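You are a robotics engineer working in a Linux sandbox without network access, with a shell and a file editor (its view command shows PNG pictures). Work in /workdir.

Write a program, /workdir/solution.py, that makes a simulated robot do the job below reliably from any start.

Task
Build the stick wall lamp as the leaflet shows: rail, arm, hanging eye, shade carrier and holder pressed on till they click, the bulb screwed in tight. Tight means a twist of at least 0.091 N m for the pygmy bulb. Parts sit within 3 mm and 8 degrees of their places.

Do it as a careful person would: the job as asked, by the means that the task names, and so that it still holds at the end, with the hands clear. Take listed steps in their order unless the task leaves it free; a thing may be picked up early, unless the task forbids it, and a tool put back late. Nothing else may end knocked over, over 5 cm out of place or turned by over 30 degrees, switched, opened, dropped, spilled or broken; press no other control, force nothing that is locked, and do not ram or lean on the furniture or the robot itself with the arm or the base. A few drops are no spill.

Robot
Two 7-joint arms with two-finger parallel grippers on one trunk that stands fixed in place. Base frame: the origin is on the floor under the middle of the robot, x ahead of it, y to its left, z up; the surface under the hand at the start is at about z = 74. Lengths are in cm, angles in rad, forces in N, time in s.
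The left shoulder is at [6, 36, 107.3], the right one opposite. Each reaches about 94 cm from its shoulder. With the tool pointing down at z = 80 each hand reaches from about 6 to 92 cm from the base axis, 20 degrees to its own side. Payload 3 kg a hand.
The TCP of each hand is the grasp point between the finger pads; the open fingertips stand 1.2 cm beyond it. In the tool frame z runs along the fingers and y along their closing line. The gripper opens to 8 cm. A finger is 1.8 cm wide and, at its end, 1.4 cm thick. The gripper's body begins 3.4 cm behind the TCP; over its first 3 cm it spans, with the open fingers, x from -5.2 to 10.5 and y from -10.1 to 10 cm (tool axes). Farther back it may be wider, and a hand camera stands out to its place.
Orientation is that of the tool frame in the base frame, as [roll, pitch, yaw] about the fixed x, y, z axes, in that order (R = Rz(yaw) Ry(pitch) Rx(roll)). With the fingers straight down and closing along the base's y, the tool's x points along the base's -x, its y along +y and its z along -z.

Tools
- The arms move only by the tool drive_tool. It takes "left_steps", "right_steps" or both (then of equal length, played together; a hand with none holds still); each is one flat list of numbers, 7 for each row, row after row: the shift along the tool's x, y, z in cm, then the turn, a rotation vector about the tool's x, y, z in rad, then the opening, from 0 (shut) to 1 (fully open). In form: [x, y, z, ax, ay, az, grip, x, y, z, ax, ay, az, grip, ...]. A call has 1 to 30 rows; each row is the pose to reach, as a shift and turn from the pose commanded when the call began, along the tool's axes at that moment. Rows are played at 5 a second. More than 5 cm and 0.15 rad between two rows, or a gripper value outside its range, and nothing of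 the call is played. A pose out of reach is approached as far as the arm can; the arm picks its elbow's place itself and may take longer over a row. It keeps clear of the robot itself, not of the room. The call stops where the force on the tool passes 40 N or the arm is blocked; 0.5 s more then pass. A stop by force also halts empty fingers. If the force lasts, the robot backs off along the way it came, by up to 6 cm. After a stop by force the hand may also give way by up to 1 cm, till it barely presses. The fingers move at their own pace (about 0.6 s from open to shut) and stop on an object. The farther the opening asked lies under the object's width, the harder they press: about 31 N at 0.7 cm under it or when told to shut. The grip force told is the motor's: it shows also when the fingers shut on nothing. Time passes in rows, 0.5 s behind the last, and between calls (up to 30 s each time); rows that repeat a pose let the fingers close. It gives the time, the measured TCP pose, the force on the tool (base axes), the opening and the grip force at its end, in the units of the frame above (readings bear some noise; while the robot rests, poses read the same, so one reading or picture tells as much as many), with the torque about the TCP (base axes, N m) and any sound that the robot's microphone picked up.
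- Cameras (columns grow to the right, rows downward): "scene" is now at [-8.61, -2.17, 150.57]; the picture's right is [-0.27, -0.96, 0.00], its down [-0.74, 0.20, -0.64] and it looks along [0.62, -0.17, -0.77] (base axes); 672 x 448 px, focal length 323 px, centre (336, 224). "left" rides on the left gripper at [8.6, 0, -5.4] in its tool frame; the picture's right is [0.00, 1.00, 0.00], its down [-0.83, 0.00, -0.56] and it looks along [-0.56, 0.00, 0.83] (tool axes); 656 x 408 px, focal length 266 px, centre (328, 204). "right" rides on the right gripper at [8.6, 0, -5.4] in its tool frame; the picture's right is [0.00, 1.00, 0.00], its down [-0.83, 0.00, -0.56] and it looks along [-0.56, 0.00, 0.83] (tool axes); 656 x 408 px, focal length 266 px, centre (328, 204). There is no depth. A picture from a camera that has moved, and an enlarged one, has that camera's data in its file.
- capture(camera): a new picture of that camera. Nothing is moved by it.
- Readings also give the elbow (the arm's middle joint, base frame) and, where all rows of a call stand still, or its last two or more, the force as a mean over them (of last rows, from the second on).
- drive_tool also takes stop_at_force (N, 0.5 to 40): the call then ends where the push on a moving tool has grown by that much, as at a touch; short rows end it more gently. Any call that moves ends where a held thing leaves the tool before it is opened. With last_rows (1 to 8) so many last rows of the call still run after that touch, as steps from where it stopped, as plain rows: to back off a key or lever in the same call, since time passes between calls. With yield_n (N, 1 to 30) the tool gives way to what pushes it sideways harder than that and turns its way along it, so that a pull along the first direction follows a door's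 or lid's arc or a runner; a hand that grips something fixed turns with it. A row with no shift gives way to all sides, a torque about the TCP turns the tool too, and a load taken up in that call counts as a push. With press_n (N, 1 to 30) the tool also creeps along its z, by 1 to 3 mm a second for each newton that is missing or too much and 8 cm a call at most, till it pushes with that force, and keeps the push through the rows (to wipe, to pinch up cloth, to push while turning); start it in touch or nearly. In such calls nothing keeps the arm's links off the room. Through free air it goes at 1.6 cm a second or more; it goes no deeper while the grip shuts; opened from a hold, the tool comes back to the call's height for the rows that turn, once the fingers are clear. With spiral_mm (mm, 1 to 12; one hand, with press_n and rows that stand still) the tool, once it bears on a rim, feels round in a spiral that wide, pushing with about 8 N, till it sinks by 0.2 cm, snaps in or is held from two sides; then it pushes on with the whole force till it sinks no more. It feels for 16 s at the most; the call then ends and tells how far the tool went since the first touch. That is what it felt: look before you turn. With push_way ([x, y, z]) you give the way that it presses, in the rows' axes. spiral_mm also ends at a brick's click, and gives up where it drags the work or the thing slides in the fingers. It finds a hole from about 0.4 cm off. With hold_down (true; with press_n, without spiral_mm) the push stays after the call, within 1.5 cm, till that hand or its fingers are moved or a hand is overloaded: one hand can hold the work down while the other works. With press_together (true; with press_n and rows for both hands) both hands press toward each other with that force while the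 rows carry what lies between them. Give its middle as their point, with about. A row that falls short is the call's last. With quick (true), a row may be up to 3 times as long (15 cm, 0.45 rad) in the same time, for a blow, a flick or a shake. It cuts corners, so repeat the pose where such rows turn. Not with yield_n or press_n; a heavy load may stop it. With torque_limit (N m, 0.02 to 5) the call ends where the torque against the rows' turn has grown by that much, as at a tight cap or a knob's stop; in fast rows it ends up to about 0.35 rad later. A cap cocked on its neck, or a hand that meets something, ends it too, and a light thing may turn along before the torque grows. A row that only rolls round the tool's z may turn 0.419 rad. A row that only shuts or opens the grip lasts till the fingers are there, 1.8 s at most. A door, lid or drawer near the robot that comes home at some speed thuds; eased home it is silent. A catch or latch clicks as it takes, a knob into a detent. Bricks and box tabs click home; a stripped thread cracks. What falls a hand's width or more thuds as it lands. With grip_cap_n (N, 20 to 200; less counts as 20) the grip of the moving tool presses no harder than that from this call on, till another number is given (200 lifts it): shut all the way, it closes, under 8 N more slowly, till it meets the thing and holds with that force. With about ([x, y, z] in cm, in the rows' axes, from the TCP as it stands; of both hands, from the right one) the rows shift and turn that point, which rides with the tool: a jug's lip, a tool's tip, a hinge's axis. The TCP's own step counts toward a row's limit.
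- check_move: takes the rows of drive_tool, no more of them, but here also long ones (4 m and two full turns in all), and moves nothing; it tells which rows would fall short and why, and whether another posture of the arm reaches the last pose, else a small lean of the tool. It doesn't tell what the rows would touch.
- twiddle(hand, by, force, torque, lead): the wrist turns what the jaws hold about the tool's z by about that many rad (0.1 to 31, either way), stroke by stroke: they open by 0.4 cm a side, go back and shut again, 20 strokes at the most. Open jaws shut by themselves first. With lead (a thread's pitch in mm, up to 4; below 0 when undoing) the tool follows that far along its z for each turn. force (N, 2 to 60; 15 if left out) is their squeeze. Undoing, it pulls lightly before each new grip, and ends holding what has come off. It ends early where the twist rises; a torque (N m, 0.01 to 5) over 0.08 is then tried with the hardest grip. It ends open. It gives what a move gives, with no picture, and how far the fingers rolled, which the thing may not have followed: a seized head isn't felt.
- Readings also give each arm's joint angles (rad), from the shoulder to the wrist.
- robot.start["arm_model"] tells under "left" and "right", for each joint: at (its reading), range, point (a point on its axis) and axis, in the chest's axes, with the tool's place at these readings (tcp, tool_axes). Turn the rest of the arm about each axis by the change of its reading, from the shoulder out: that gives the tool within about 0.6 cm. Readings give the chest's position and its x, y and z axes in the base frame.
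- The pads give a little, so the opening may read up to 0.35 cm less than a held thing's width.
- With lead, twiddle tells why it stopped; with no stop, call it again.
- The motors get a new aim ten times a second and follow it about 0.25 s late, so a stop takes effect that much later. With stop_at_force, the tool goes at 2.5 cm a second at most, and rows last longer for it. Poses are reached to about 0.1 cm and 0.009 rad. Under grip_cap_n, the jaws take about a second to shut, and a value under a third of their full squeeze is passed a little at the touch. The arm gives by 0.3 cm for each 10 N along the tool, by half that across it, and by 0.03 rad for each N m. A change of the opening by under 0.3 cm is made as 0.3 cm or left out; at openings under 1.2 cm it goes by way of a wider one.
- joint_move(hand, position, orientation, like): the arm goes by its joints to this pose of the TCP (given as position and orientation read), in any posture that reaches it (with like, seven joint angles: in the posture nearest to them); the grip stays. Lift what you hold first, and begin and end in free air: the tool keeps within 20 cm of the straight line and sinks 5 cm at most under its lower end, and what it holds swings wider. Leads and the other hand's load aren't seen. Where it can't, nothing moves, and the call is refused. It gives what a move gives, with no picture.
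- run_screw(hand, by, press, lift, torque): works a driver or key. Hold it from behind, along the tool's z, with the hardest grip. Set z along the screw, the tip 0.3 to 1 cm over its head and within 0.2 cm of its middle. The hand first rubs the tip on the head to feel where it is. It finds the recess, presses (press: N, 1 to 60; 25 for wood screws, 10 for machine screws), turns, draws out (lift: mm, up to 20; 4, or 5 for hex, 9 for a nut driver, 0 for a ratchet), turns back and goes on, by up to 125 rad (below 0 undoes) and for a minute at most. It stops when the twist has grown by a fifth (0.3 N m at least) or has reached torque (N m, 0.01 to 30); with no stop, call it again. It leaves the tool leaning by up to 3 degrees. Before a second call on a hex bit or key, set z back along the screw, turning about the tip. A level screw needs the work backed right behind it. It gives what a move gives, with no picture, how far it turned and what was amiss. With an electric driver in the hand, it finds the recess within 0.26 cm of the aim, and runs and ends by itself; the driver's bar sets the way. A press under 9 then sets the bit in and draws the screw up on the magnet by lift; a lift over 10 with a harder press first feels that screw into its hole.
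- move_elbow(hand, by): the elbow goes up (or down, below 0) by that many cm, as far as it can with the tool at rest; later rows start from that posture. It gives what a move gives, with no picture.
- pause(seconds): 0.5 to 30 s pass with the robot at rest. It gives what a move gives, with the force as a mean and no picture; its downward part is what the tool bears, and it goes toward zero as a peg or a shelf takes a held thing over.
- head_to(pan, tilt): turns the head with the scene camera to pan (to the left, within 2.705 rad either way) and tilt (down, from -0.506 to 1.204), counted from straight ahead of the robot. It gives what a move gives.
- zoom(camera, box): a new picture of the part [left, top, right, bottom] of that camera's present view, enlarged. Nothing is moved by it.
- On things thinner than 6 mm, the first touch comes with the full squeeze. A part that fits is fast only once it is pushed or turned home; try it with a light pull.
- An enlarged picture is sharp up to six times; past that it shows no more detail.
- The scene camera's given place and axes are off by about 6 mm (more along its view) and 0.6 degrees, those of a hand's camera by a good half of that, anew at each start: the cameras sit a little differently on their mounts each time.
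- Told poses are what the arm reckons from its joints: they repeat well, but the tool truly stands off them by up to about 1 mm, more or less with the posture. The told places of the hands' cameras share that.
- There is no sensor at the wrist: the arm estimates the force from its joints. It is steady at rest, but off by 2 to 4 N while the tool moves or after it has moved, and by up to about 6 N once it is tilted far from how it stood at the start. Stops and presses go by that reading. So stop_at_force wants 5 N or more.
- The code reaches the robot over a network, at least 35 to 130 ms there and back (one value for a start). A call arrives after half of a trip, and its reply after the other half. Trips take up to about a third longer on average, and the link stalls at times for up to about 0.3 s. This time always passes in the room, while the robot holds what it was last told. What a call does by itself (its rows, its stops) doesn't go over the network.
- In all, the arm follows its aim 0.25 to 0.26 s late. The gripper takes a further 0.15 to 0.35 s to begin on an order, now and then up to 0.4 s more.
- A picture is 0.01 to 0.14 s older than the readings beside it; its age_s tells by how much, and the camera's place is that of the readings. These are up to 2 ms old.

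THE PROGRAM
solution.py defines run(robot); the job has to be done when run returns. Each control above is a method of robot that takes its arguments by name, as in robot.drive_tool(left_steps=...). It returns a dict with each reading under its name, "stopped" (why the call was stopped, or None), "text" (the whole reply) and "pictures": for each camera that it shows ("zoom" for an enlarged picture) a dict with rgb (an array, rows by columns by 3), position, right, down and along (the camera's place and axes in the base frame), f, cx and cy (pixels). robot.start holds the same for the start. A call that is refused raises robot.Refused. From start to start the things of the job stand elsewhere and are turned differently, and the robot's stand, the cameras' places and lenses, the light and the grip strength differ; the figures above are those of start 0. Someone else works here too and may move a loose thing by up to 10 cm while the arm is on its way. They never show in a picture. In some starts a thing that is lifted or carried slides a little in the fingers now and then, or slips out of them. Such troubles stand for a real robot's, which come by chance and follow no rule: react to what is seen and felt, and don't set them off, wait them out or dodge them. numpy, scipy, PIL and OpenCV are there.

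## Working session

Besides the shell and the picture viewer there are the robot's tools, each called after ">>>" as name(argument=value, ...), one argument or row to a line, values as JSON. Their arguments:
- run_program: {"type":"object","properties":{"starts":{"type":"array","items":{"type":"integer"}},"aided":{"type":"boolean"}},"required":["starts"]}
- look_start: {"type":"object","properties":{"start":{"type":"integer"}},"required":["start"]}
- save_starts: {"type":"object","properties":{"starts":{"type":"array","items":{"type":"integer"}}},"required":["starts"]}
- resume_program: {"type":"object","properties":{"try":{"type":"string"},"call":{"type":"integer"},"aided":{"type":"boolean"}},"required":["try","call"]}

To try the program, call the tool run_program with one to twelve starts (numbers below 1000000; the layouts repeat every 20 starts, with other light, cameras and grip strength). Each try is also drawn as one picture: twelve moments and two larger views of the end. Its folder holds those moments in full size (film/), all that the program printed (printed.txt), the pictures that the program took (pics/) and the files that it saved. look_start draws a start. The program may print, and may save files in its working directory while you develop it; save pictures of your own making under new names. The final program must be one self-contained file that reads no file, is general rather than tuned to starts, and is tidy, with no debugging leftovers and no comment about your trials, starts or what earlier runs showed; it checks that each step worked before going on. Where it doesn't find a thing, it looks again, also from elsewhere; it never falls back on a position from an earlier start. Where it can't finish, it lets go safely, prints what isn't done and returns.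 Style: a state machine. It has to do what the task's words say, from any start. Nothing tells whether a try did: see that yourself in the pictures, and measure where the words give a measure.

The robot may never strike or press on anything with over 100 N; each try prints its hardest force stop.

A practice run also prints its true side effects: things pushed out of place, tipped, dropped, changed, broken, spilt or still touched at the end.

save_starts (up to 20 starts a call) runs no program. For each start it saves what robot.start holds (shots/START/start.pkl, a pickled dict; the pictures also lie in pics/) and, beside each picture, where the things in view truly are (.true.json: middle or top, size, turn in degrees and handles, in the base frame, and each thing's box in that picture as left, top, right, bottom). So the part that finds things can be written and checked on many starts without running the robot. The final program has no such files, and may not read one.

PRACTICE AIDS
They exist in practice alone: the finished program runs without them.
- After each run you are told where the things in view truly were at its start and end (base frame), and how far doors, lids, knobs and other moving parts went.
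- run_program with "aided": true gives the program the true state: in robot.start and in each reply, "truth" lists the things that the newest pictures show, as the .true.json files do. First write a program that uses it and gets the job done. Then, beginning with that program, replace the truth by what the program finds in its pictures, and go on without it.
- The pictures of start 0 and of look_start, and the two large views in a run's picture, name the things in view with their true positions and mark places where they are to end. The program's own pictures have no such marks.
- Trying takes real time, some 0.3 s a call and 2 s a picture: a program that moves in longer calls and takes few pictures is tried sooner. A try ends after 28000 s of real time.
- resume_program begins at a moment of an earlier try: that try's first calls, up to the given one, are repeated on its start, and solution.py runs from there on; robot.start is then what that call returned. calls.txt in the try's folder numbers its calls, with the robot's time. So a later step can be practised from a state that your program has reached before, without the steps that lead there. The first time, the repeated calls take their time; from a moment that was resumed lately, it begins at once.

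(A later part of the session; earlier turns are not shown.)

View /workdir/v/p0.png

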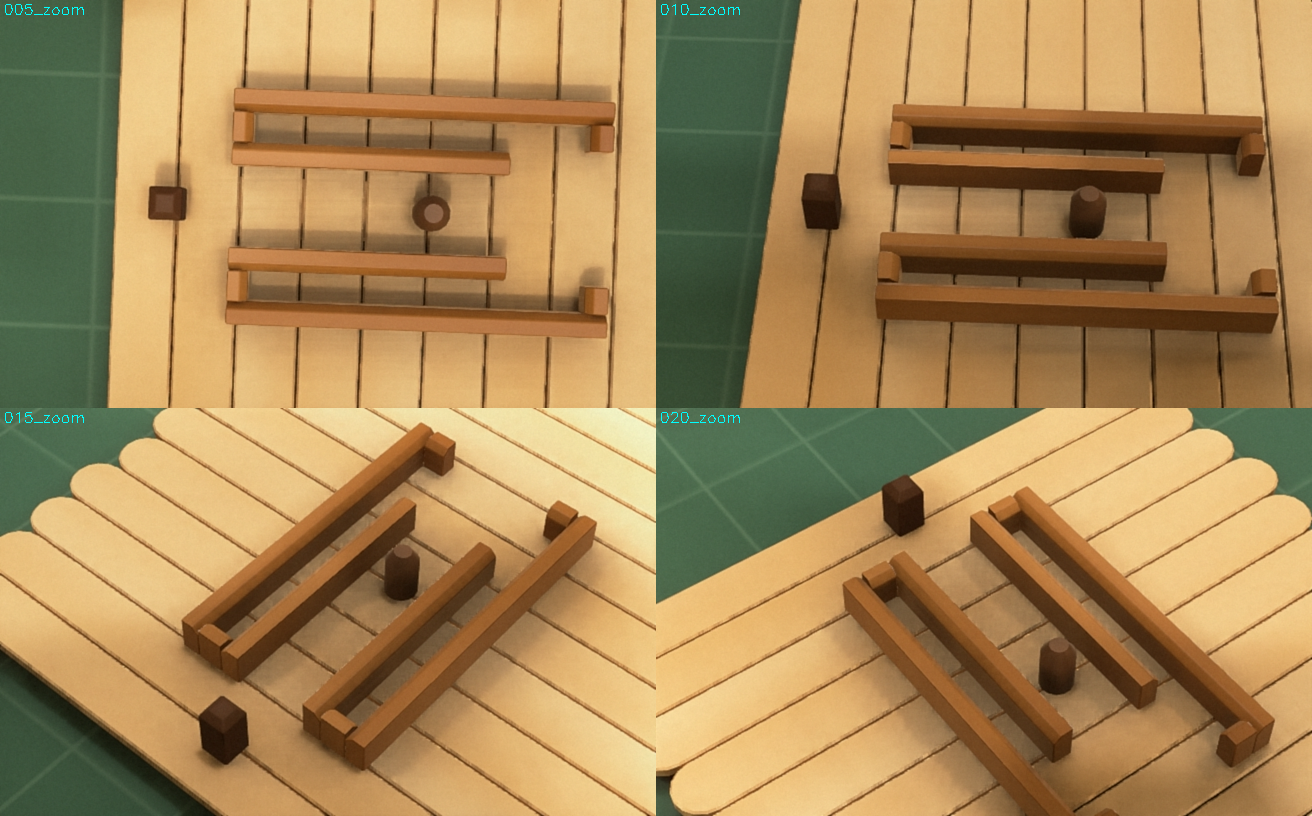

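View /workdir/v/p2.png

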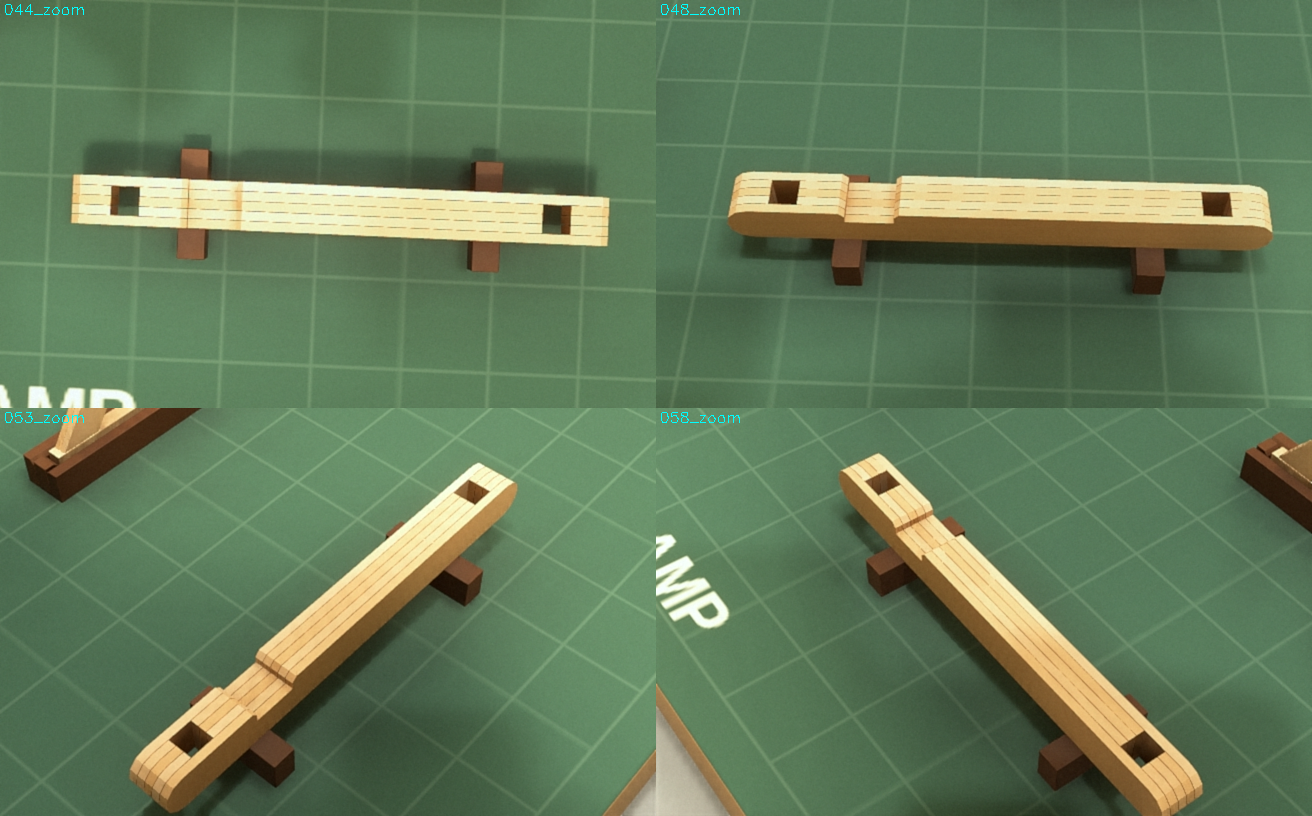

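View /workdir/v/p3.png

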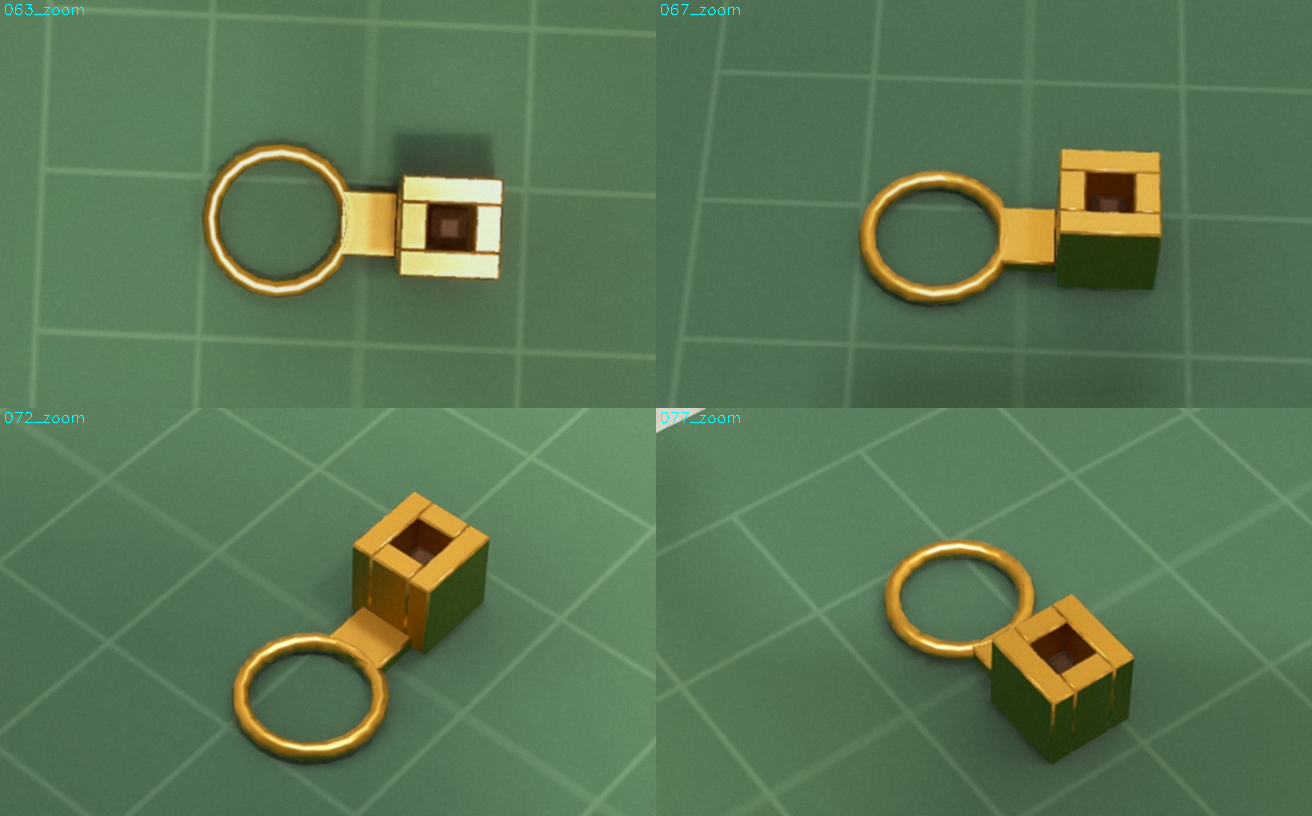

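View /workdir/v/p4.png

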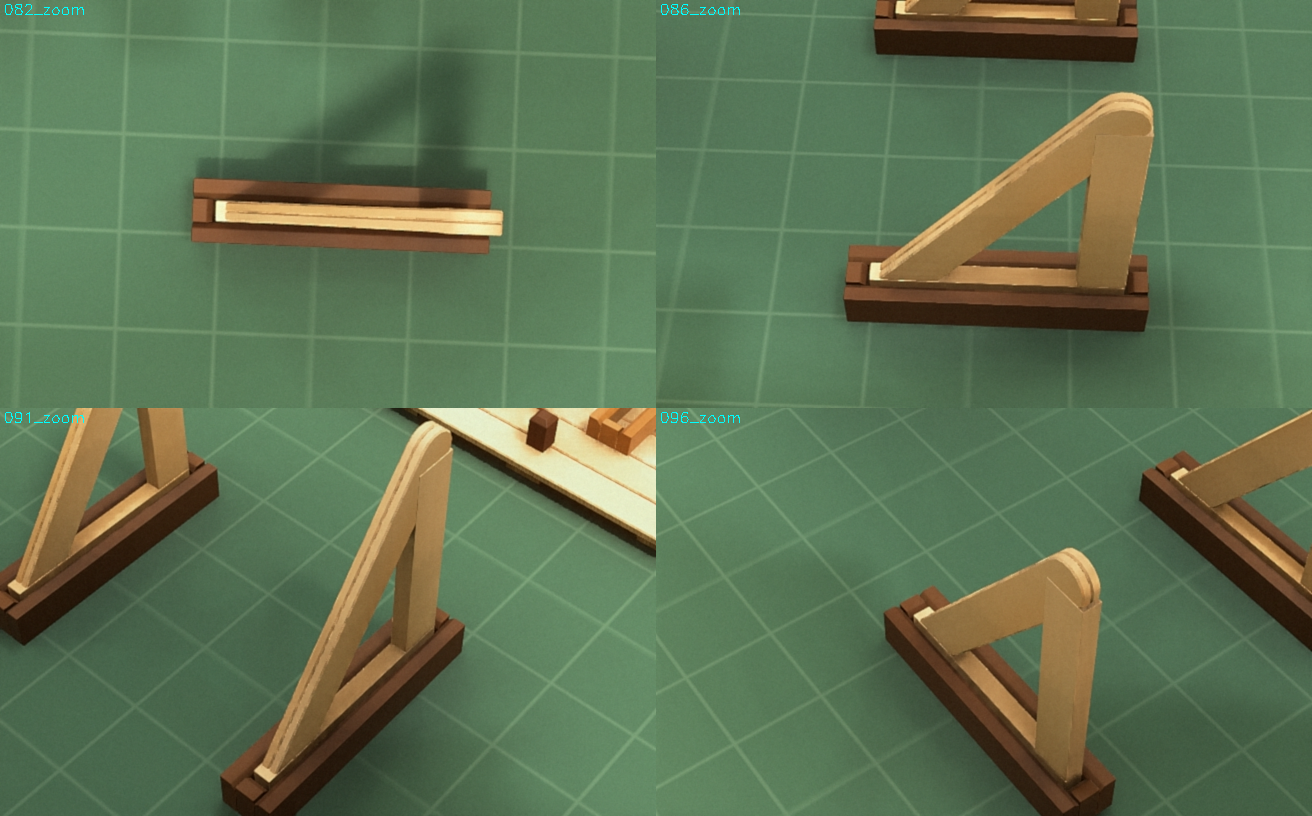

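View /workdir/v/p5.png

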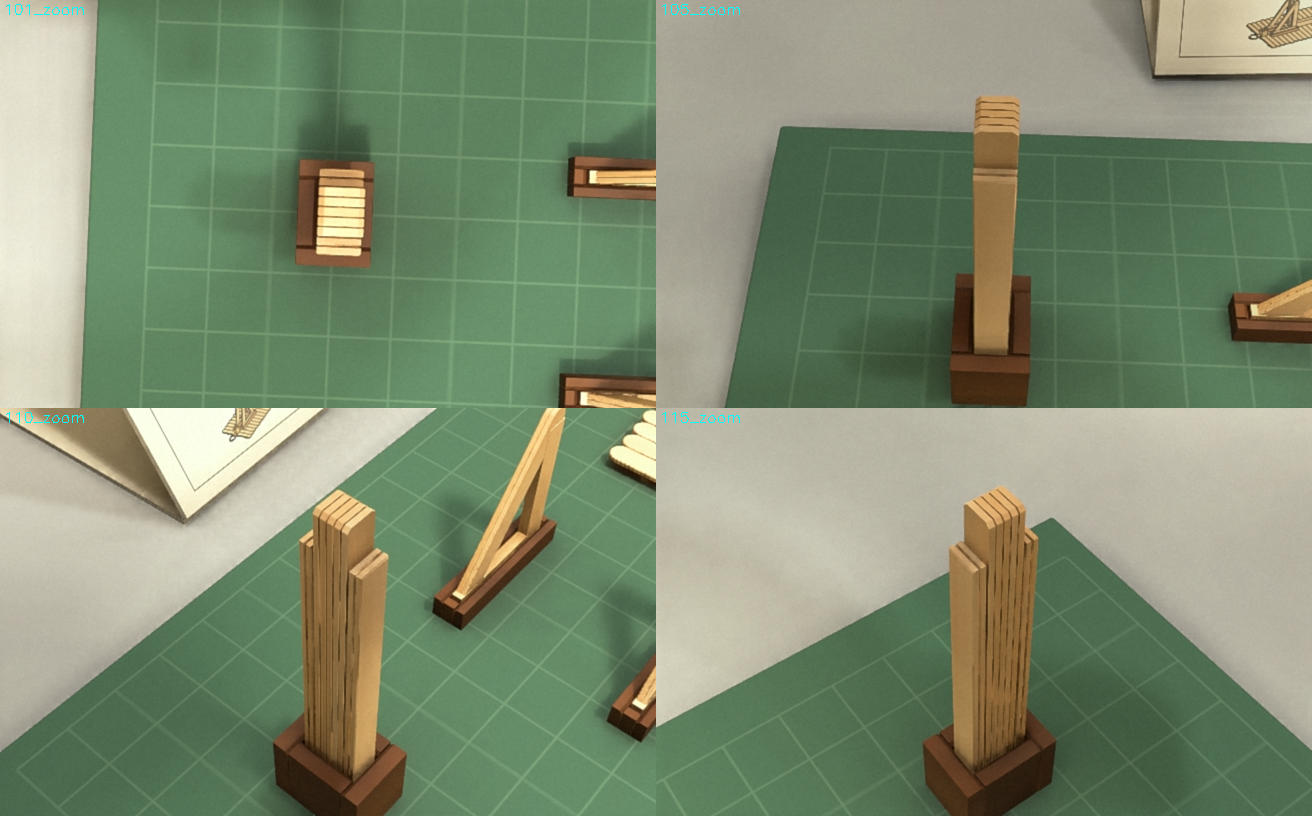

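View /workdir/v/p6.png

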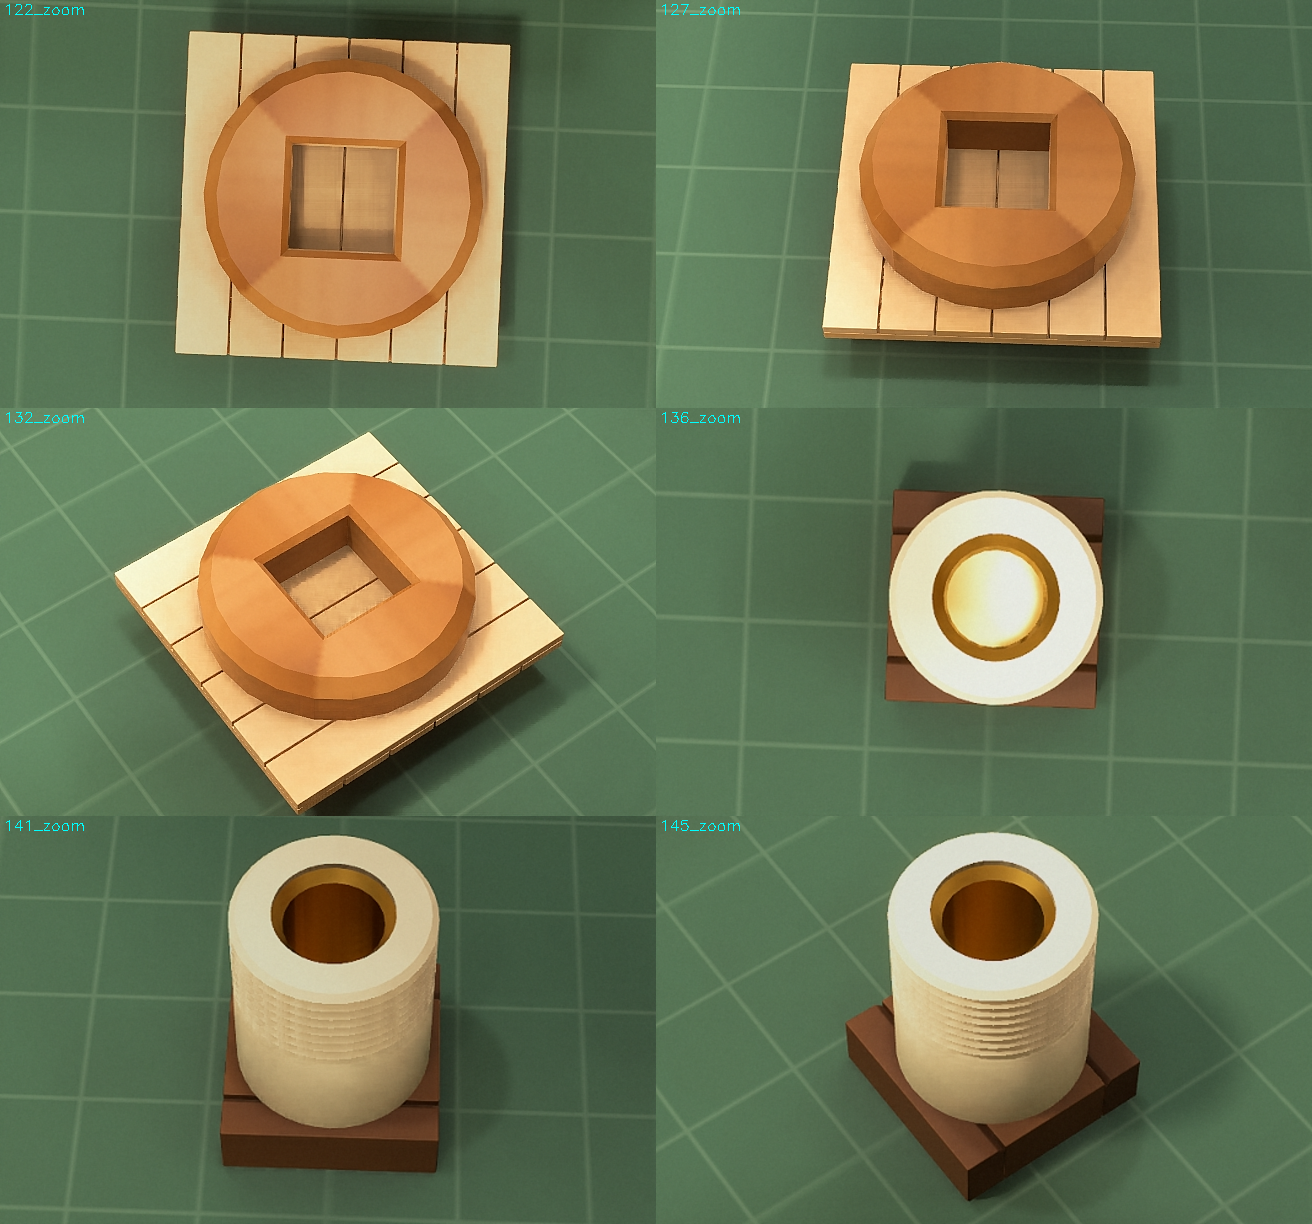

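View /workdir/v/p7.png

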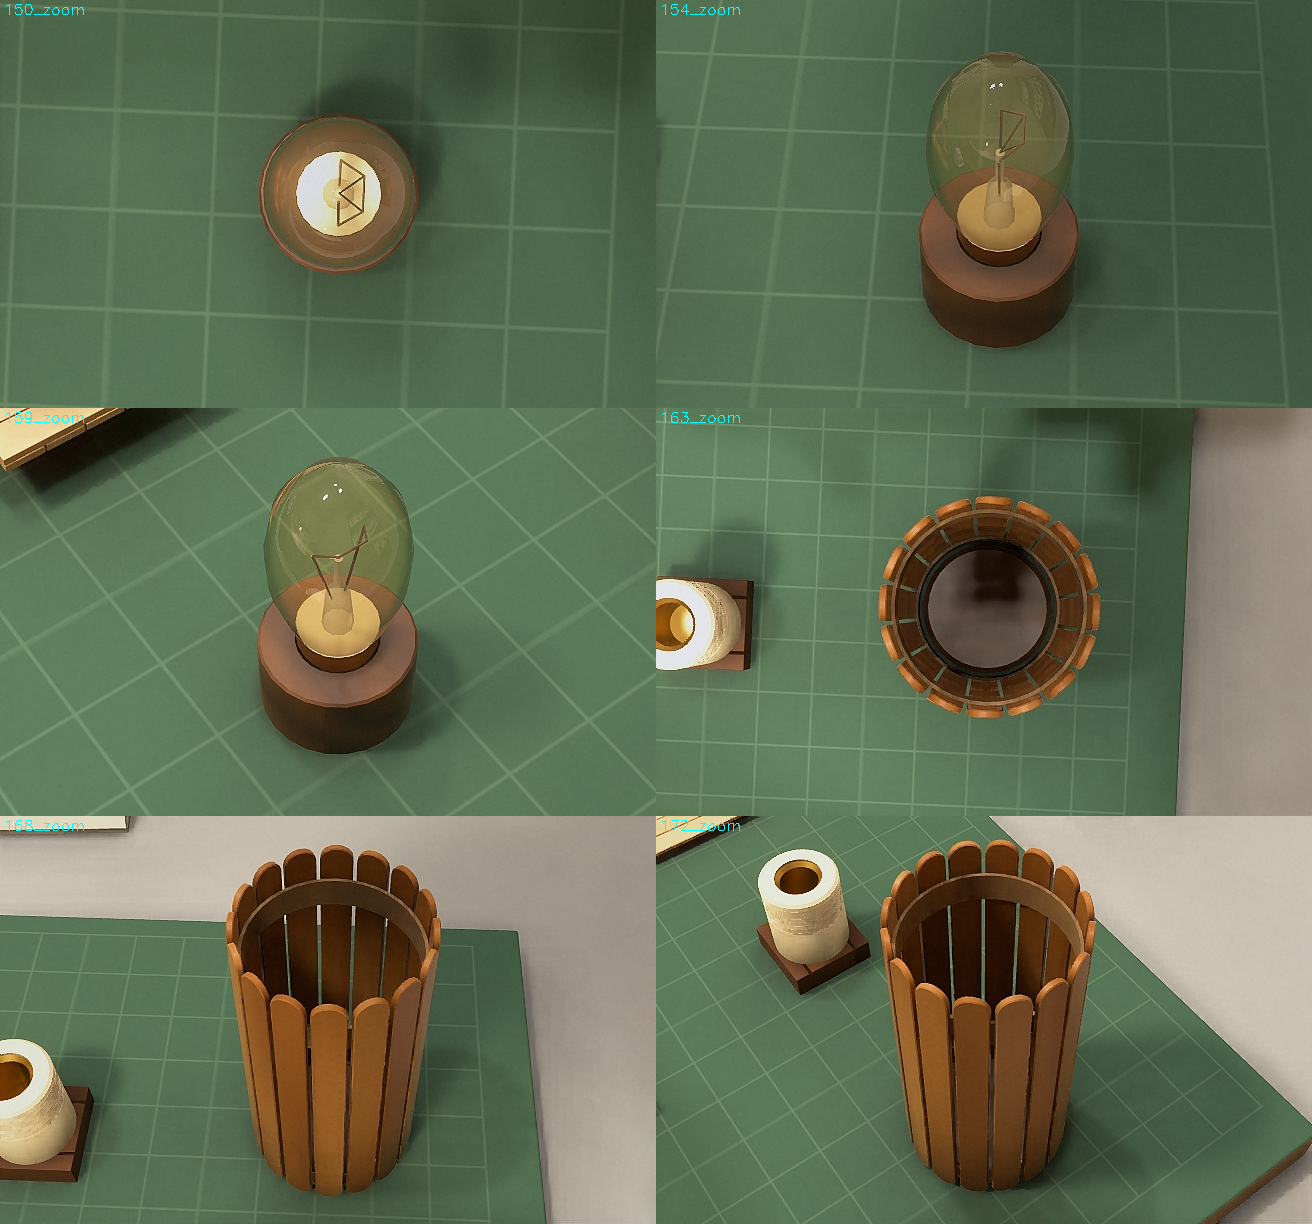

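```bash
cd /workdir; cat > dev/geo.py <<'EOF'
import numpy as np, cv2, pickle
from scipy.spatial.transform import Rotation as Rot
from scipy.ndimage import map_coordinates, gaussian_filter, gaussian_filter1d
from scipy.optimize import least_squares
np.set_printoptions(precision=3,suppress=True,linewidth=170)
def T(R=np.eye(3),p=(0,0,0)):
    M=np.eye(4);M[:3,:3]=R;M[:3,3]=p;return M
def inv(M): return T(M[:3,:3].T,-M[:3,:3].T@M[:3,3])
def ex(x): return T(Rot.from_rotvec(x[3:6]).as_matrix(),x[:3])
def lg(M): return np.r_[M[:3,3],Rot.from_matrix(M[:3,:3]).as_rotvec()]
def yawT(a,p): return T(Rot.from_euler('z',a).as_matrix(),p)
def ap(M,P): return P@M[:3,:3].T+M[:3,3]
def camT(pic):
    R=np.array([pic['right'],pic['down'],pic['along']],float).T
    u,_,v=np.linalg.svd(R); return T(u@v,pic['position'])
def proj(pic,C,P):
    Q=ap(inv(C),P); return np.stack([pic['cx']+pic['f']*Q[...,0]/Q[...,2],pic['cy']+pic['f']*Q[...,1]/Q[...,2]],-1),Q[...,2]
def samp(img,uv): return map_coordinates(img,[uv[...,1]-0.5,uv[...,0]-0.5],order=1,mode='nearest')
def grid_pts():
    P=[];D=[]
    for x in range(-35,36,2):
        for y in range(-12,13,2):
            for o in(-.45,.45): P.append([x,y+o,0]);D.append([0,1,0])
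    for y in range(-13,14,2):
        for x in range(-34,35,2):
            for o in(-.45,.45): P.append([x+o,y,0]);D.append([1,0,0])
    return np.array(P,float),np.array(D,float)
GP,GD=grid_pts()
def grid_obs(pic,C,rng):
    rgb=pic['rgb'].astype(np.float32); H,W=rgb.shape[:2]
    green=(rgb[...,1]>rgb[...,0]*1.08)&(rgb[...,1]>rgb[...,2]*1.05)
    green=cv2.erode(cv2.medianBlur(green.astype(np.uint8),5),np.ones((3,3)))
    g=np.log(rgb.sum(2)+10)
    uv,z=proj(pic,C,GP); uv2,_=proj(pic,C,GP+GD*0.3)
    ok=(z>3)&(uv[:,0]>8)&(uv[:,0]<W-8)&(uv[:,1]>8)&(uv[:,1]<H-8)
    idx=np.nonzero(ok)[0]; uv=uv[ok]; t=(uv2[ok]-uv); n=t[:,::-1]*[1,-1]; n/=np.linalg.norm(n,axis=1)[:,None]
    N=np.cross(GD[ok],[0,0,1]); sc=np.abs(((proj(pic,C,GP[ok]+N*0.1)[0]-uv)*n).sum(1))*10
    s=np.arange(-rng-0.25,rng+0.251,0.02)
    pts=uv[:,None,None]+n[:,None,None]*(sc[:,None]*s)[:,:,None,None]+t[:,None,None]*np.linspace(-1,1,7)[None,None,:,None]
    pr=samp(g,pts).mean(2); gm=samp(green.astype(np.float32),pts).min((1,2))>0.5
    sig=max(0.05,0.8/np.median(sc))/0.02
    rd=-gaussian_filter1d(pr,sig,axis=1,order=2,mode='nearest',truncate=6)*sig**2
    rd[:,:12]=-1;rd[:,-12:]=-1
    k=rd.argmax(1);i=np.arange(len(k));a,b,c=rd[i,k-1],rd[i,k],rd[i,np.minimum(k+1,len(s)-1)]
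    off=s[k]+0.02*0.5*(a-c)/np.minimum(a-2*b+c,-1e-9)
    good=gm&(b>0.008)&(a>-1)&(c>-1)&(sc>3.5)
    return GP[idx][good],(uv+n*(off*sc)[:,None])[good],n[good]
def fit_grid(pic,C,rngs=(0.8,0.4,0.2)):
    for rng in rngs:
        P,uv,n=grid_obs(pic,C,rng)
        f=lambda x:((proj(pic,C@ex(x),P)[0]-uv)*n).sum(1)
        r=least_squares(f,np.zeros(6),loss='soft_l1',f_scale=0.3)
        C=C@ex(r.x)
    return C,r.fun,(P,uv,n)
EOF
cat > dev/t1.py <<'EOF'
from geo import *
S=pickle.load(open('../runs/006_start0/shots.pkl','rb'))
B=yawT(np.radians(-92.),[50.9,-13.5,75.9])
for s in S:
    C0=inv(B)@camT(s['pic'])
    C,res,(P,uv,n)=fit_grid(s['pic'],C0)
    pic=s['pic']
    def f(x):
        q=dict(pic,f=pic['f']*(1+x[6]))
        u=proj(q,C@ex(x),P)[0]; c=np.array([pic['cx'],pic['cy']]); d=(u-c)/pic['f']; u=c+(u-c)*(1+x[7]*(d**2).sum(1))[:,None]
        return ((u-uv)*n).sum(1)
    r=least_squares(f,np.zeros(8),loss='soft_l1',f_scale=0.3)
    Cz,rz,_=fit_grid(s['zoom'],C,(0.3,0.15))
    s['C']=C; s['Cz']=Cz
    print(s['name'],len(res),'%.3f'%np.median(abs(res)),lg(inv(C0)@C)*[1,1,1,57.3,57.3,57.3],r.x[6:]*100,'z',len(rz),'%.2f'%np.median(abs(rz)),lg(inv(C)@Cz)*[1,1,1,57.3,57.3,57.3])
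pickle.dump(S,open('S.pkl','wb'))
EOF
cd dev; python3 t1.py
```

```text
slots 909 0.132 [ 0.429 -0.869  0.213 -0.16  -0.252 -0.351] [-99.021   0.019] z 5 0.00 [ 0.002 -0.079 -0.066 -0.133 -0.997  0.12 ]
slots 780 0.139 [ 0.35  -0.708 -0.313 -0.167  0.014 -0.31 ] [-0.194  0.048] z 7 0.00 [-1.885  0.106  0.276  0.236  4.212 -0.227]
slots 650 0.068 [-0.411 -0.349 -0.127 -0.197  0.066 -0.287] [ 0.023 -0.008] z 2 0.00 [ 0.    -0.    -0.     0.023  0.023 -0.006]
slots 535 0.061 [-0.53   0.5    0.561 -0.153  0.066 -0.284] [0.018 0.021] z 9 0.00 [ 0.192  0.111  0.027  0.196 -0.412 -0.123]
peg 897 0.084 [ 0.469 -0.797  0.185 -0.163 -0.204 -0.382] [ 3.888 -0.1  ] z 0 nan [0. 0. 0. 0. 0. 0.]
peg 765 0.138 [ 0.338 -0.679 -0.283 -0.197  0.016 -0.322] [-0.23   0.018] z 0 nan [0. 0. 0. 0. 0. 0.]
peg 601 0.069 [-0.333 -0.318 -0.112 -0.193  0.051 -0.303] [0.054 0.058] z 2 0.00 [-0.     0.     0.    -0.026 -0.041  0.01 ]
peg 286 0.135 [ 0.228  0.054  0.183 -0.145  0.076 -0.297] [-1.091  0.095] z 0 nan [0. 0. 0. 0. 0. 0.]
rail 552 0.136 [ 0.345 -0.974  0.216 -0.184 -0.214 -0.352] [111.42    0.124] z 96 0.05 [ 0.002 -0.002 -0.005 -0.006  0.015  0.008]
rail 651 0.172 [ 0.28  -0.794 -0.367 -0.174 -0.042 -0.31 ] [-0.245 -0.036] z 129 0.05 [-0.019  0.014 -0.019  0.03   0.045 -0.001]
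rail 652 0.101 [-0.522 -0.399 -0.094 -0.239  0.041 -0.261] [0.063 0.222] z 120 0.05 [ 0.002  0.018 -0.022  0.041 -0.004 -0.028]
rail 543 0.071 [-0.487  0.417  0.494 -0.144  0.053 -0.301] [0.254 0.125] z 130 0.07 [ 0.023  0.023 -0.     0.047 -0.047  0.015]
eye 586 0.146 [ 0.362 -1.05   0.21  -0.191 -0.136 -0.375] [276.432   0.176] z 32 0.20 [ 0.582 -0.001  0.026 -0.004 -1.263  0.012]
eye 560 0.161 [ 0.271 -0.871 -0.428 -0.159  0.03  -0.3  ] [0.564 0.176] z 35 0.09 [-0.013  0.036 -0.009  0.085  0.017 -0.007]
eye 520 0.109 [-0.606 -0.437 -0.167 -0.208  0.076 -0.268] [ 0.352 -0.203] z 44 0.10 [ 0.007  0.012 -0.013  0.029 -0.    -0.003]
eye 425 0.064 [-0.427  0.383  0.495 -0.153  0.047 -0.304] [0.247 0.197] z 36 0.12 [-0.036 -0.025 -0.011 -0.064  0.076  0.024]
brace 812 0.153 [ 0.444 -0.982  0.227 -0.202 -0.228 -0.365] [-96.323   0.013] z 95 0.14 [-0.172  0.028  0.003  0.055  0.374 -0.009]
brace 783 0.130 [ 0.329 -0.792 -0.341 -0.145 -0.012 -0.331] [ 0.023 -0.013] z 88 0.08 [-0.047 -0.045  0.025 -0.099  0.115  0.014]
brace 779 0.082 [-0.476 -0.394 -0.193 -0.185  0.07  -0.275] [0.111 0.119] z 80 0.08 [-0.056  0.005  0.012  0.016  0.121  0.047]
brace 540 0.065 [-0.45   0.483  0.539 -0.127  0.029 -0.275] [ 0.104 -0.141] z 110 0.07 [-0.012  0.012 -0.007  0.022  0.025  0.027]
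arm 820 0.174 [ 0.49  -1.049  0.226 -0.198 -0.205 -0.354] [-94.215   0.046] z 188 0.07 [-0.    -0.005  0.003 -0.014  0.002  0.003]
arm 556 0.150 [ 0.381 -0.86  -0.406 -0.215  0.016 -0.304] [0.196 0.074] z 131 0.05 [ 0.035 -0.016  0.015 -0.034 -0.046 -0.01 ]
arm 786 0.089 [-0.52  -0.452 -0.217 -0.15   0.09  -0.28 ] [0.024 0.003] z 180 0.05 [ 0.014 -0.016 -0.003 -0.031 -0.025 -0.001]
arm 362 0.064 [-0.347  0.474  0.546 -0.069  0.015 -0.306] [ 0.051 -0.015] z 63 0.08 [ 0.126  0.066  0.007  0.103 -0.222 -0.027]
carrier 853 0.169 [ 0.025  1.139  0.499  0.08   0.19  -0.306] [-98.427   0.007] z 44 0.07 [ 0.39   0.049  0.062  0.098 -0.743 -0.005]
carrier 851 0.191 [-0.052  0.857  1.117  0.129  0.376 -0.219] [-0.101  0.089] z 71 0.10 [ 0.1   -0.097  0.055 -0.188 -0.181 -0.007]
carrier 780 0.075 [-0.943  0.365  0.816  0.061  0.285 -0.245] [0.139 0.245] z 56 0.14 [ 0.105  0.053  0.015  0.103 -0.2   -0.042]
holder 964 0.190 [ 0.222 -0.841  0.498  0.085  0.148 -0.293] [-90.077   0.08 ] z 42 0.14 [-0.394  0.033  0.056  0.059  0.704  0.004]
holder 851 0.148 [ 0.074 -0.777  0.002  0.092  0.338 -0.213] [-0.029 -0.009] z 42 0.04 [ 0.041 -0.096  0.068 -0.175 -0.067 -0.021]
holder 843 0.067 [-0.91   0.41   0.861  0.109  0.263 -0.244] [0.125 0.004] z 49 0.08 [ 0.056  0.077 -0.008  0.138 -0.103 -0.015]
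bulb 313 0.221 [ 0.072  0.302  0.495  0.156  0.185 -0.364] [-98.372   0.005] z 47 0.15 [-0.626 -0.076 -0.012 -0.196  1.149  0.051]
bulb 688 0.192 [-0.049  0.92   1.222  0.101  0.412 -0.242] [ 0.468 -0.118] z 97 0.08 [-0.02  -0.051 -0.01  -0.094  0.018  0.007]
bulb 624 0.083 [-1.001  0.404  0.843  0.051  0.278 -0.278] [ 0.414 -0.079] z 92 0.08 [-0.062 -0.035 -0.032 -0.05   0.103  0.029]
shade 801 0.193 [ 0.236 -0.752  0.511  0.106  0.063 -0.328] [2237.652    0.107] z 182 0.08 [-0.038  0.016  0.005  0.02   0.049  0.003]
shade 675 0.178 [ 0.118 -0.739  0.082  0.088  0.329 -0.226] [ 0.163 -0.016] z 122 0.05 [-0.051 -0.015  0.003 -0.039  0.072 -0.005]
shade 374 0.296 [ 1.773 -1.304 -0.252 -1.171 -2.111  0.4  ] [ 6.579 -0.931] z 177 0.04 [-1.099  0.763  0.493  1.281  2.33  -0.679]
numpy/_core/fromnumeric.py:3860: RuntimeWarning: Mean of empty slice.
  return _methods._mean(a, axis=axis, dtype=dtype,
numpy/_core/_methods.py:144: RuntimeWarning: invalid value encountered in scalar divide
  ret = ret.dtype.type(ret / rcount)
```

```bash
cd /workdir/dev; cat > t2.py <<'EOF'
from geo import *
S=pickle.load(open('S.pkl','rb'))
B=yawT(np.radians(-92.),[50.9,-13.5,75.9])
def rect(pic,C,x0,x1,y0,y1,z,k):
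    X,Y=np.meshgrid(np.arange(x0,x1,1/k)+.5/k,np.arange(y1,y0,-1/k)-.5/k)
    uv,_=proj(pic,C,np.stack([X,Y,X*0+z],-1))
    return cv2.remap(pic['rgb'],(uv[...,0]-.5).astype(np.float32),(uv[...,1]-.5).astype(np.float32),cv2.INTER_CUBIC)
a=rect(S[16]['pic'],inv(B)@camT(S[16]['pic']),-40,0,-17,17,0,16)
b=rect(S[27]['pic'],inv(B)@camT(S[27]['pic']),0,40,-17,17,0,16)
m=np.hstack([a,b]).copy()
for x in range(-35,36,5): cv2.line(m,((x+40)*16,0),((x+40)*16,12),(255,0,0)); cv2.putText(m,str(x),((x+40)*16,24),0,.4,(255,0,0))
for y in range(-15,16,1): cv2.line(m,(0,(17-y)*16),(12,(17-y)*16),(255,0,0)); cv2.putText(m,str(y),(14,(17-y)*16+4),0,.4,(255,0,0))
cv2.imwrite('../v/a.png',m[...,::-1])
EOF
python3 t2.py
```

```text
(no output)
```

View /workdir/v/a.png

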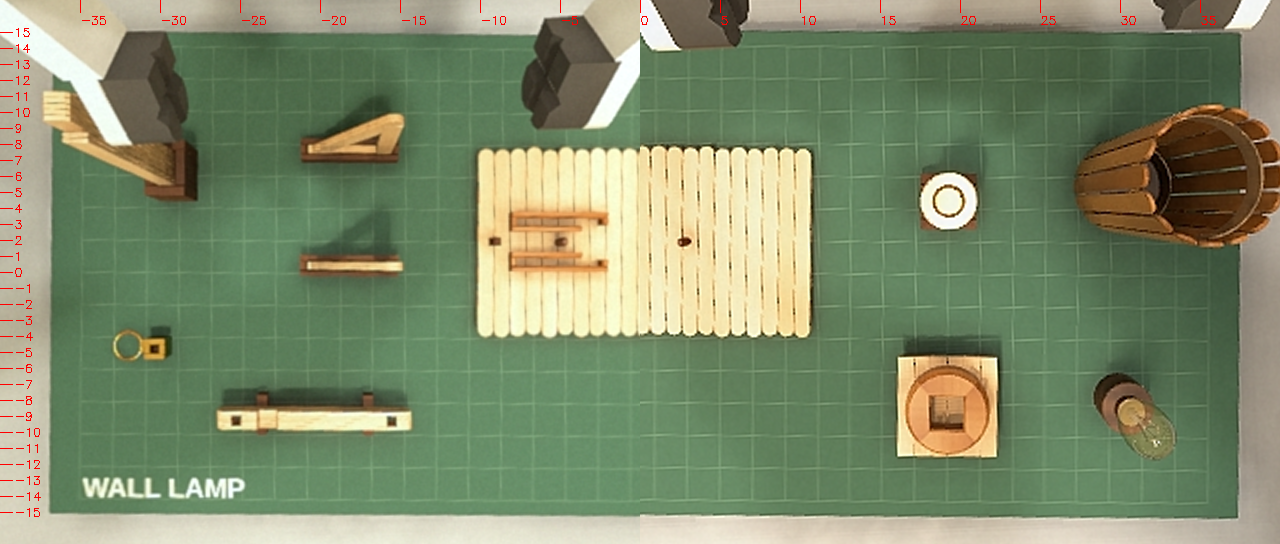

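```bash
cd /workdir/dev; python3 - <<'EOF'
s=open('geo.py').read()
s=s.replace("for y in range(-12,13,2)","for y in range(-13,14,2)").replace("for y in range(-13,14,2):\n        for x in","for y in range(-14,15,2):\n        for x in")
open('geo.py','w').write(s)
EOF
cat > t1.py <<'EOF'
from geo import *
S=pickle.load(open('../runs/006_start0/shots.pkl','rb'))
B=yawT(np.radians(-92.),[50.9,-13.5,75.9])
E={'left':ex(np.array([0,0,0,-.003,0,-.005])),'right':ex(np.array([0,0,0,.002,.005,-.004]))}
offs={}
for s in S:
    C0=inv(B)@camT(s['pic'])
    C,res,(P,uv,n)=fit_grid(s['pic'],C0@E[s['h']])
    Cz,rz,(Pz,uvz,nz)=fit_grid(s['zoom'],C,(0.3,0.15))
    s['C']=C; s['Cz']=Cz; s['obs']=(P,uv,n); s['obsz']=(Pz,uvz,nz)
    pic=s['pic']
    for p,r,nn in zip(P,res,n):
        ax=0 if abs(p[0]-round(p[0]))<1e-6 else 1
        e=np.eye(3)[ax]*.1
        sc=((proj(pic,C,p+e)[0]-proj(pic,C,p)[0])@nn)*10
        if abs(sc)>8: offs.setdefault((ax,round(p[ax])),[]).append(-r/sc)
    print(s['name'],len(res),'%.3f'%np.median(abs(res)),lg(inv(C0)@C)*[1,1,1,57.3,57.3,57.3],'z',len(rz),'%.2f'%np.median(abs(rz)),lg(inv(C)@Cz)*[1,1,1,57.3,57.3,57.3])
for k in sorted(offs): print(k,len(offs[k]),'%.3f'%np.median(offs[k]),end=' | ')
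print()
for h in('left','right'):
    Q=[s for s in S if s['h']==h]
    def f(x):
        return np.concatenate([lg(inv(ex(x[6:])@inv(B)@camT(s['pic'])@ex(x[:6]))@s['C'])*[1,1,1,20,20,20] for s in Q])
    r=least_squares(f,np.zeros(12),loss='soft_l1',f_scale=0.03); print(h,r.x*([1,1,1,57.3,57.3,57.3]*2)); print(r.fun.reshape(-1,6))
pickle.dump(S,open('S.pkl','wb'))
EOF
python3 t1.py 2>/dev/null
```

```text
slots 989 0.132 [ 0.396  0.125  0.217 -0.172 -0.251 -0.351] z 5 0.00 [ 0.002 -0.066 -0.092 -0.091 -1.278  0.114]
slots 780 0.139 [ 0.313  0.119  0.247 -0.167  0.014 -0.31 ] z 7 0.00 [-1.885  0.106  0.276  0.236  4.212 -0.227]
slots 725 0.067 [ 0.348  0.151  0.291 -0.196  0.064 -0.288] z 2 0.00 [ 0.    -0.    -0.     0.023  0.022 -0.006]
slots 611 0.063 [ 0.272  0.044  0.18  -0.153  0.07  -0.282] z 9 0.00 [ 0.194  0.111  0.027  0.196 -0.416 -0.126]
peg 961 0.083 [ 0.395  0.199  0.214 -0.164 -0.207 -0.382] z 0 nan [0. 0. 0. 0. 0. 0.]
peg 765 0.138 [ 0.305  0.148  0.279 -0.197  0.016 -0.322] z 0 nan [0. 0. 0. 0. 0. 0.]
peg 667 0.072 [ 0.422  0.178  0.311 -0.2    0.058 -0.299] z 2 0.00 [-0.     0.     0.    -0.025 -0.041  0.01 ]
peg 702 0.074 [ 0.206  0.071  0.2   -0.129  0.07  -0.28 ] z 0 nan [0. 0. 0. 0. 0. 0.]
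rail 623 0.137 [ 0.308  0.024  0.218 -0.185 -0.213 -0.352] z 100 0.05 [ 0.001 -0.    -0.006 -0.001  0.016  0.006]
rail 710 0.166 [ 0.245  0.033  0.195 -0.169 -0.034 -0.314] z 129 0.05 [-0.014  0.012 -0.017  0.024  0.037  0.003]
rail 702 0.100 [ 0.231  0.11   0.322 -0.227  0.046 -0.268] z 131 0.05 [ 0.011  0.01  -0.019  0.026 -0.018 -0.023]
rail 587 0.075 [ 0.316 -0.039  0.114 -0.145  0.055 -0.303] z 130 0.07 [ 0.024  0.024 -0.001  0.049 -0.049  0.016]
eye 637 0.148 [ 0.324 -0.051  0.211 -0.191 -0.133 -0.373] z 32 0.20 [ 0.583 -0.001  0.028 -0.005 -1.267  0.01 ]
eye 595 0.157 [ 0.238 -0.041  0.132 -0.149  0.027 -0.302] z 35 0.08 [-0.015  0.032 -0.007  0.075  0.02  -0.005]
eye 589 0.109 [ 0.158  0.063  0.247 -0.203  0.069 -0.271] z 44 0.10 [ 0.003  0.009 -0.009  0.024  0.007 -0.   ]
eye 458 0.068 [ 0.38  -0.071  0.115 -0.15   0.044 -0.302] z 36 0.12 [-0.037 -0.027 -0.011 -0.067  0.079  0.022]
brace 890 0.153 [ 0.407  0.019  0.225 -0.199 -0.226 -0.366] z 95 0.14 [-0.171  0.027  0.003  0.053  0.373 -0.008]
brace 802 0.129 [ 0.297  0.034  0.221 -0.146 -0.011 -0.332] z 88 0.08 [-0.047 -0.045  0.025 -0.098  0.114  0.014]
brace 873 0.080 [ 0.283  0.108  0.222 -0.186  0.071 -0.274] z 80 0.08 [-0.056  0.005  0.012  0.017  0.12   0.046]
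brace 608 0.069 [ 0.357  0.025  0.158 -0.135  0.025 -0.276] z 110 0.07 [-0.014  0.015 -0.007  0.03   0.029  0.028]
arm 891 0.175 [ 0.452 -0.047  0.227 -0.193 -0.203 -0.354] z 188 0.07 [ 0.001 -0.008  0.003 -0.019 -0.     0.004]
arm 556 0.150 [ 0.345 -0.034  0.156 -0.215  0.016 -0.304] z 131 0.05 [ 0.035 -0.016  0.015 -0.034 -0.046 -0.01 ]
arm 876 0.089 [ 0.242  0.046  0.206 -0.15   0.084 -0.281] z 180 0.05 [ 0.01  -0.016 -0.004 -0.032 -0.019  0.   ]
arm 418 0.068 [ 0.467  0.005  0.155 -0.103 -0.004 -0.312] z 87 0.08 [ 0.07   0.034  0.014  0.052 -0.122 -0.006]
carrier 898 0.172 [ 0.065  0.136  0.49   0.074  0.186 -0.304] z 44 0.07 [ 0.389  0.053  0.063  0.104 -0.739 -0.007]
carrier 923 0.193 [-0.016  0.028  0.559  0.133  0.366 -0.221] z 71 0.10 [ 0.094 -0.1    0.059 -0.192 -0.171 -0.005]
carrier 845 0.073 [-0.135 -0.122  0.483  0.06   0.285 -0.247] z 56 0.14 [ 0.105  0.053  0.014  0.103 -0.199 -0.04 ]
holder 1072 0.189 [ 0.188  0.158  0.497  0.085  0.146 -0.291] z 42 0.14 [-0.395  0.033  0.057  0.059  0.706  0.002]
holder 896 0.141 [ 0.043  0.051  0.564  0.096  0.335 -0.212] z 42 0.04 [ 0.039 -0.099  0.068 -0.179 -0.064 -0.022]
holder 930 0.073 [-0.104 -0.077  0.529  0.112  0.262 -0.247] z 49 0.08 [ 0.055  0.075 -0.009  0.135 -0.102 -0.011]
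bulb 689 0.178 [ 0.099  0.233  0.48   0.086  0.144 -0.317] z 87 0.22 [-0.394 -0.164 -0.002 -0.298  0.717 -0.004]
bulb 748 0.188 [-0.011  0.098  0.657  0.108  0.405 -0.242] z 97 0.08 [-0.023 -0.055 -0.008 -0.101  0.025  0.007]
bulb 662 0.084 [-0.198 -0.089  0.512  0.047  0.281 -0.279] z 92 0.08 [-0.06  -0.033 -0.033 -0.047  0.1    0.03 ]
shade 895 0.197 [ 0.199  0.247  0.509  0.105  0.061 -0.329] z 182 0.08 [-0.039  0.016  0.006  0.021  0.051  0.004]
shade 675 0.178 [ 0.084  0.088  0.643  0.088  0.329 -0.226] z 122 0.05 [-0.051 -0.015  0.003 -0.039  0.072 -0.005]
shade 850 0.072 [-0.153 -0.03   0.516  0.143  0.219 -0.278] z 177 0.04 [-0.    -0.019  0.003 -0.028 -0.001 -0.001]
(0, -35) 251 -0.013 | (0, -33) 245 0.010 | (0, -31) 243 0.004 | (0, -29) 231 -0.006 | (0, -27) 325 0.016 | (0, -25) 347 0.006 | (0, -23) 353 -0.019 | (0, -21) 275 0.003 | (0, -19) 254 0.002 | (0, -17) 251 -0.011 | (0, -15) 364 0.007 | (0, -13) 468 0.013 | (0, -11) 252 -0.021 | (0, -9) 244 -0.006 | (0, -7) 266 0.001 | (0, -5) 260 -0.005 | (0, -3) 257 0.018 | (0, -1) 249 0.026 | (0, 1) 234 -0.033 | (0, 3) 223 -0.029 | (0, 5) 208 -0.001 | (0, 7) 205 0.004 | (0, 9) 194 0.027 | (0, 11) 162 0.044 | (0, 13) 272 -0.025 | (0, 15) 221 -0.016 | (0, 17) 135 0.004 | (0, 19) 122 0.002 | (0, 21) 112 0.016 | (0, 23) 214 0.022 | (0, 25) 215 -0.010 | (0, 27) 178 -0.017 | (0, 29) 103 0.008 | (0, 31) 111 -0.006 | (0, 33) 173 -0.013 | (0, 35) 216 0.020 | (1, -14) 917 0.000 | (1, -12) 1168 -0.000 | (1, -10) 1022 0.000 | (1, -8) 759 -0.000 | (1, -6) 1010 -0.000 | (1, -4) 534 -0.000 | (1, -2) 613 0.001 | (1, 0) 458 -0.001 | (1, 2) 408 -0.002 | (1, 4) 322 -0.001 | (1, 6) 281 0.000 | (1, 8) 177 0.000 | (1, 10) 400 -0.001 | (1, 12) 368 0.002 | (1, 14) 302 0.002 | 
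left [ 0.481  0.082  0.215 -0.153 -0.201  0.06   0.105  0.112  0.003  0.024 -0.031  0.43 ]
[[-0.003  0.001  0.001  0.002 -0.007  0.007]
 [ 0.007  0.003  0.003  0.003  0.     0.001]
 [-0.013  0.004  0.009 -0.002 -0.003 -0.006]
 [-0.013 -0.009 -0.009 -0.003  0.008  0.005]
 [ 0.006  0.013  0.001  0.002  0.005 -0.004]
 [ 0.001 -0.023  0.002 -0.007  0.001 -0.003]
 [ 0.012 -0.003  0.006 -0.003 -0.005 -0.01 ]
 [-0.029 -0.015 -0.009  0.004  0.009  0.005]
 [-0.019  0.005 -0.01  -0.002  0.006  0.007]
 [ 0.022  0.01  -0.     0.002 -0.017 -0.   ]
 [ 0.008 -0.022  0.036 -0.012 -0.009  0.001]
 [ 0.004  0.009 -0.005 -0.001  0.003 -0.003]
 [-0.037  0.01  -0.02  -0.005  0.034 -0.001]
 [-0.011  0.006 -0.022  0.01   0.004  0.004]
 [-0.015 -0.008  0.005 -0.003 -0.002 -0.   ]
 [-0.006 -0.004  0.009 -0.003 -0.001 -0.003]
 [ 0.012 -0.017  0.003 -0.008  0.003  0.002]
 [ 0.004 -0.005  0.019  0.011 -0.009 -0.006]
 [ 0.002  0.006 -0.033  0.003 -0.    -0.001]
 [ 0.015  0.02   0.003  0.003 -0.008  0.006]
 [ 0.011 -0.004  0.002 -0.006  0.01   0.006]
 [ 0.006 -0.006 -0.003 -0.014  0.     0.003]
 [-0.005  0.011  0.004  0.015  0.003 -0.004]
 [ 0.035  0.012  0.004  0.014 -0.018 -0.006]]
right [ 0.235 -0.053  0.33   0.143  0.071  0.106  0.055  0.099 -0.136  0.043  0.041  0.426]
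[[-0.027 -0.021  0.004 -0.009  0.026  0.006]
 [ 0.002 -0.006 -0.029  0.012  0.009  0.002]
 [-0.001  0.008 -0.003 -0.008 -0.006  0.002]
 [ 0.007 -0.002  0.021 -0.005  0.013  0.01 ]
 [-0.018  0.014 -0.02  -0.001 -0.003  0.004]
 [-0.012 -0.012  0.01   0.01  -0.014  0.002]
 [ 0.012 -0.002 -0.011 -0.005  0.012  0.001]
 [ 0.01   0.009  0.017  0.004  0.022 -0.006]
 [ 0.002  0.006 -0.003 -0.014 -0.008 -0.009]
 [ 0.016  0.012  0.027  0.003 -0.017 -0.003]
 [ 0.012 -0.009  0.012 -0.004 -0.005 -0.   ]
 [-0.011 -0.001 -0.034  0.02  -0.029 -0.009]]
```

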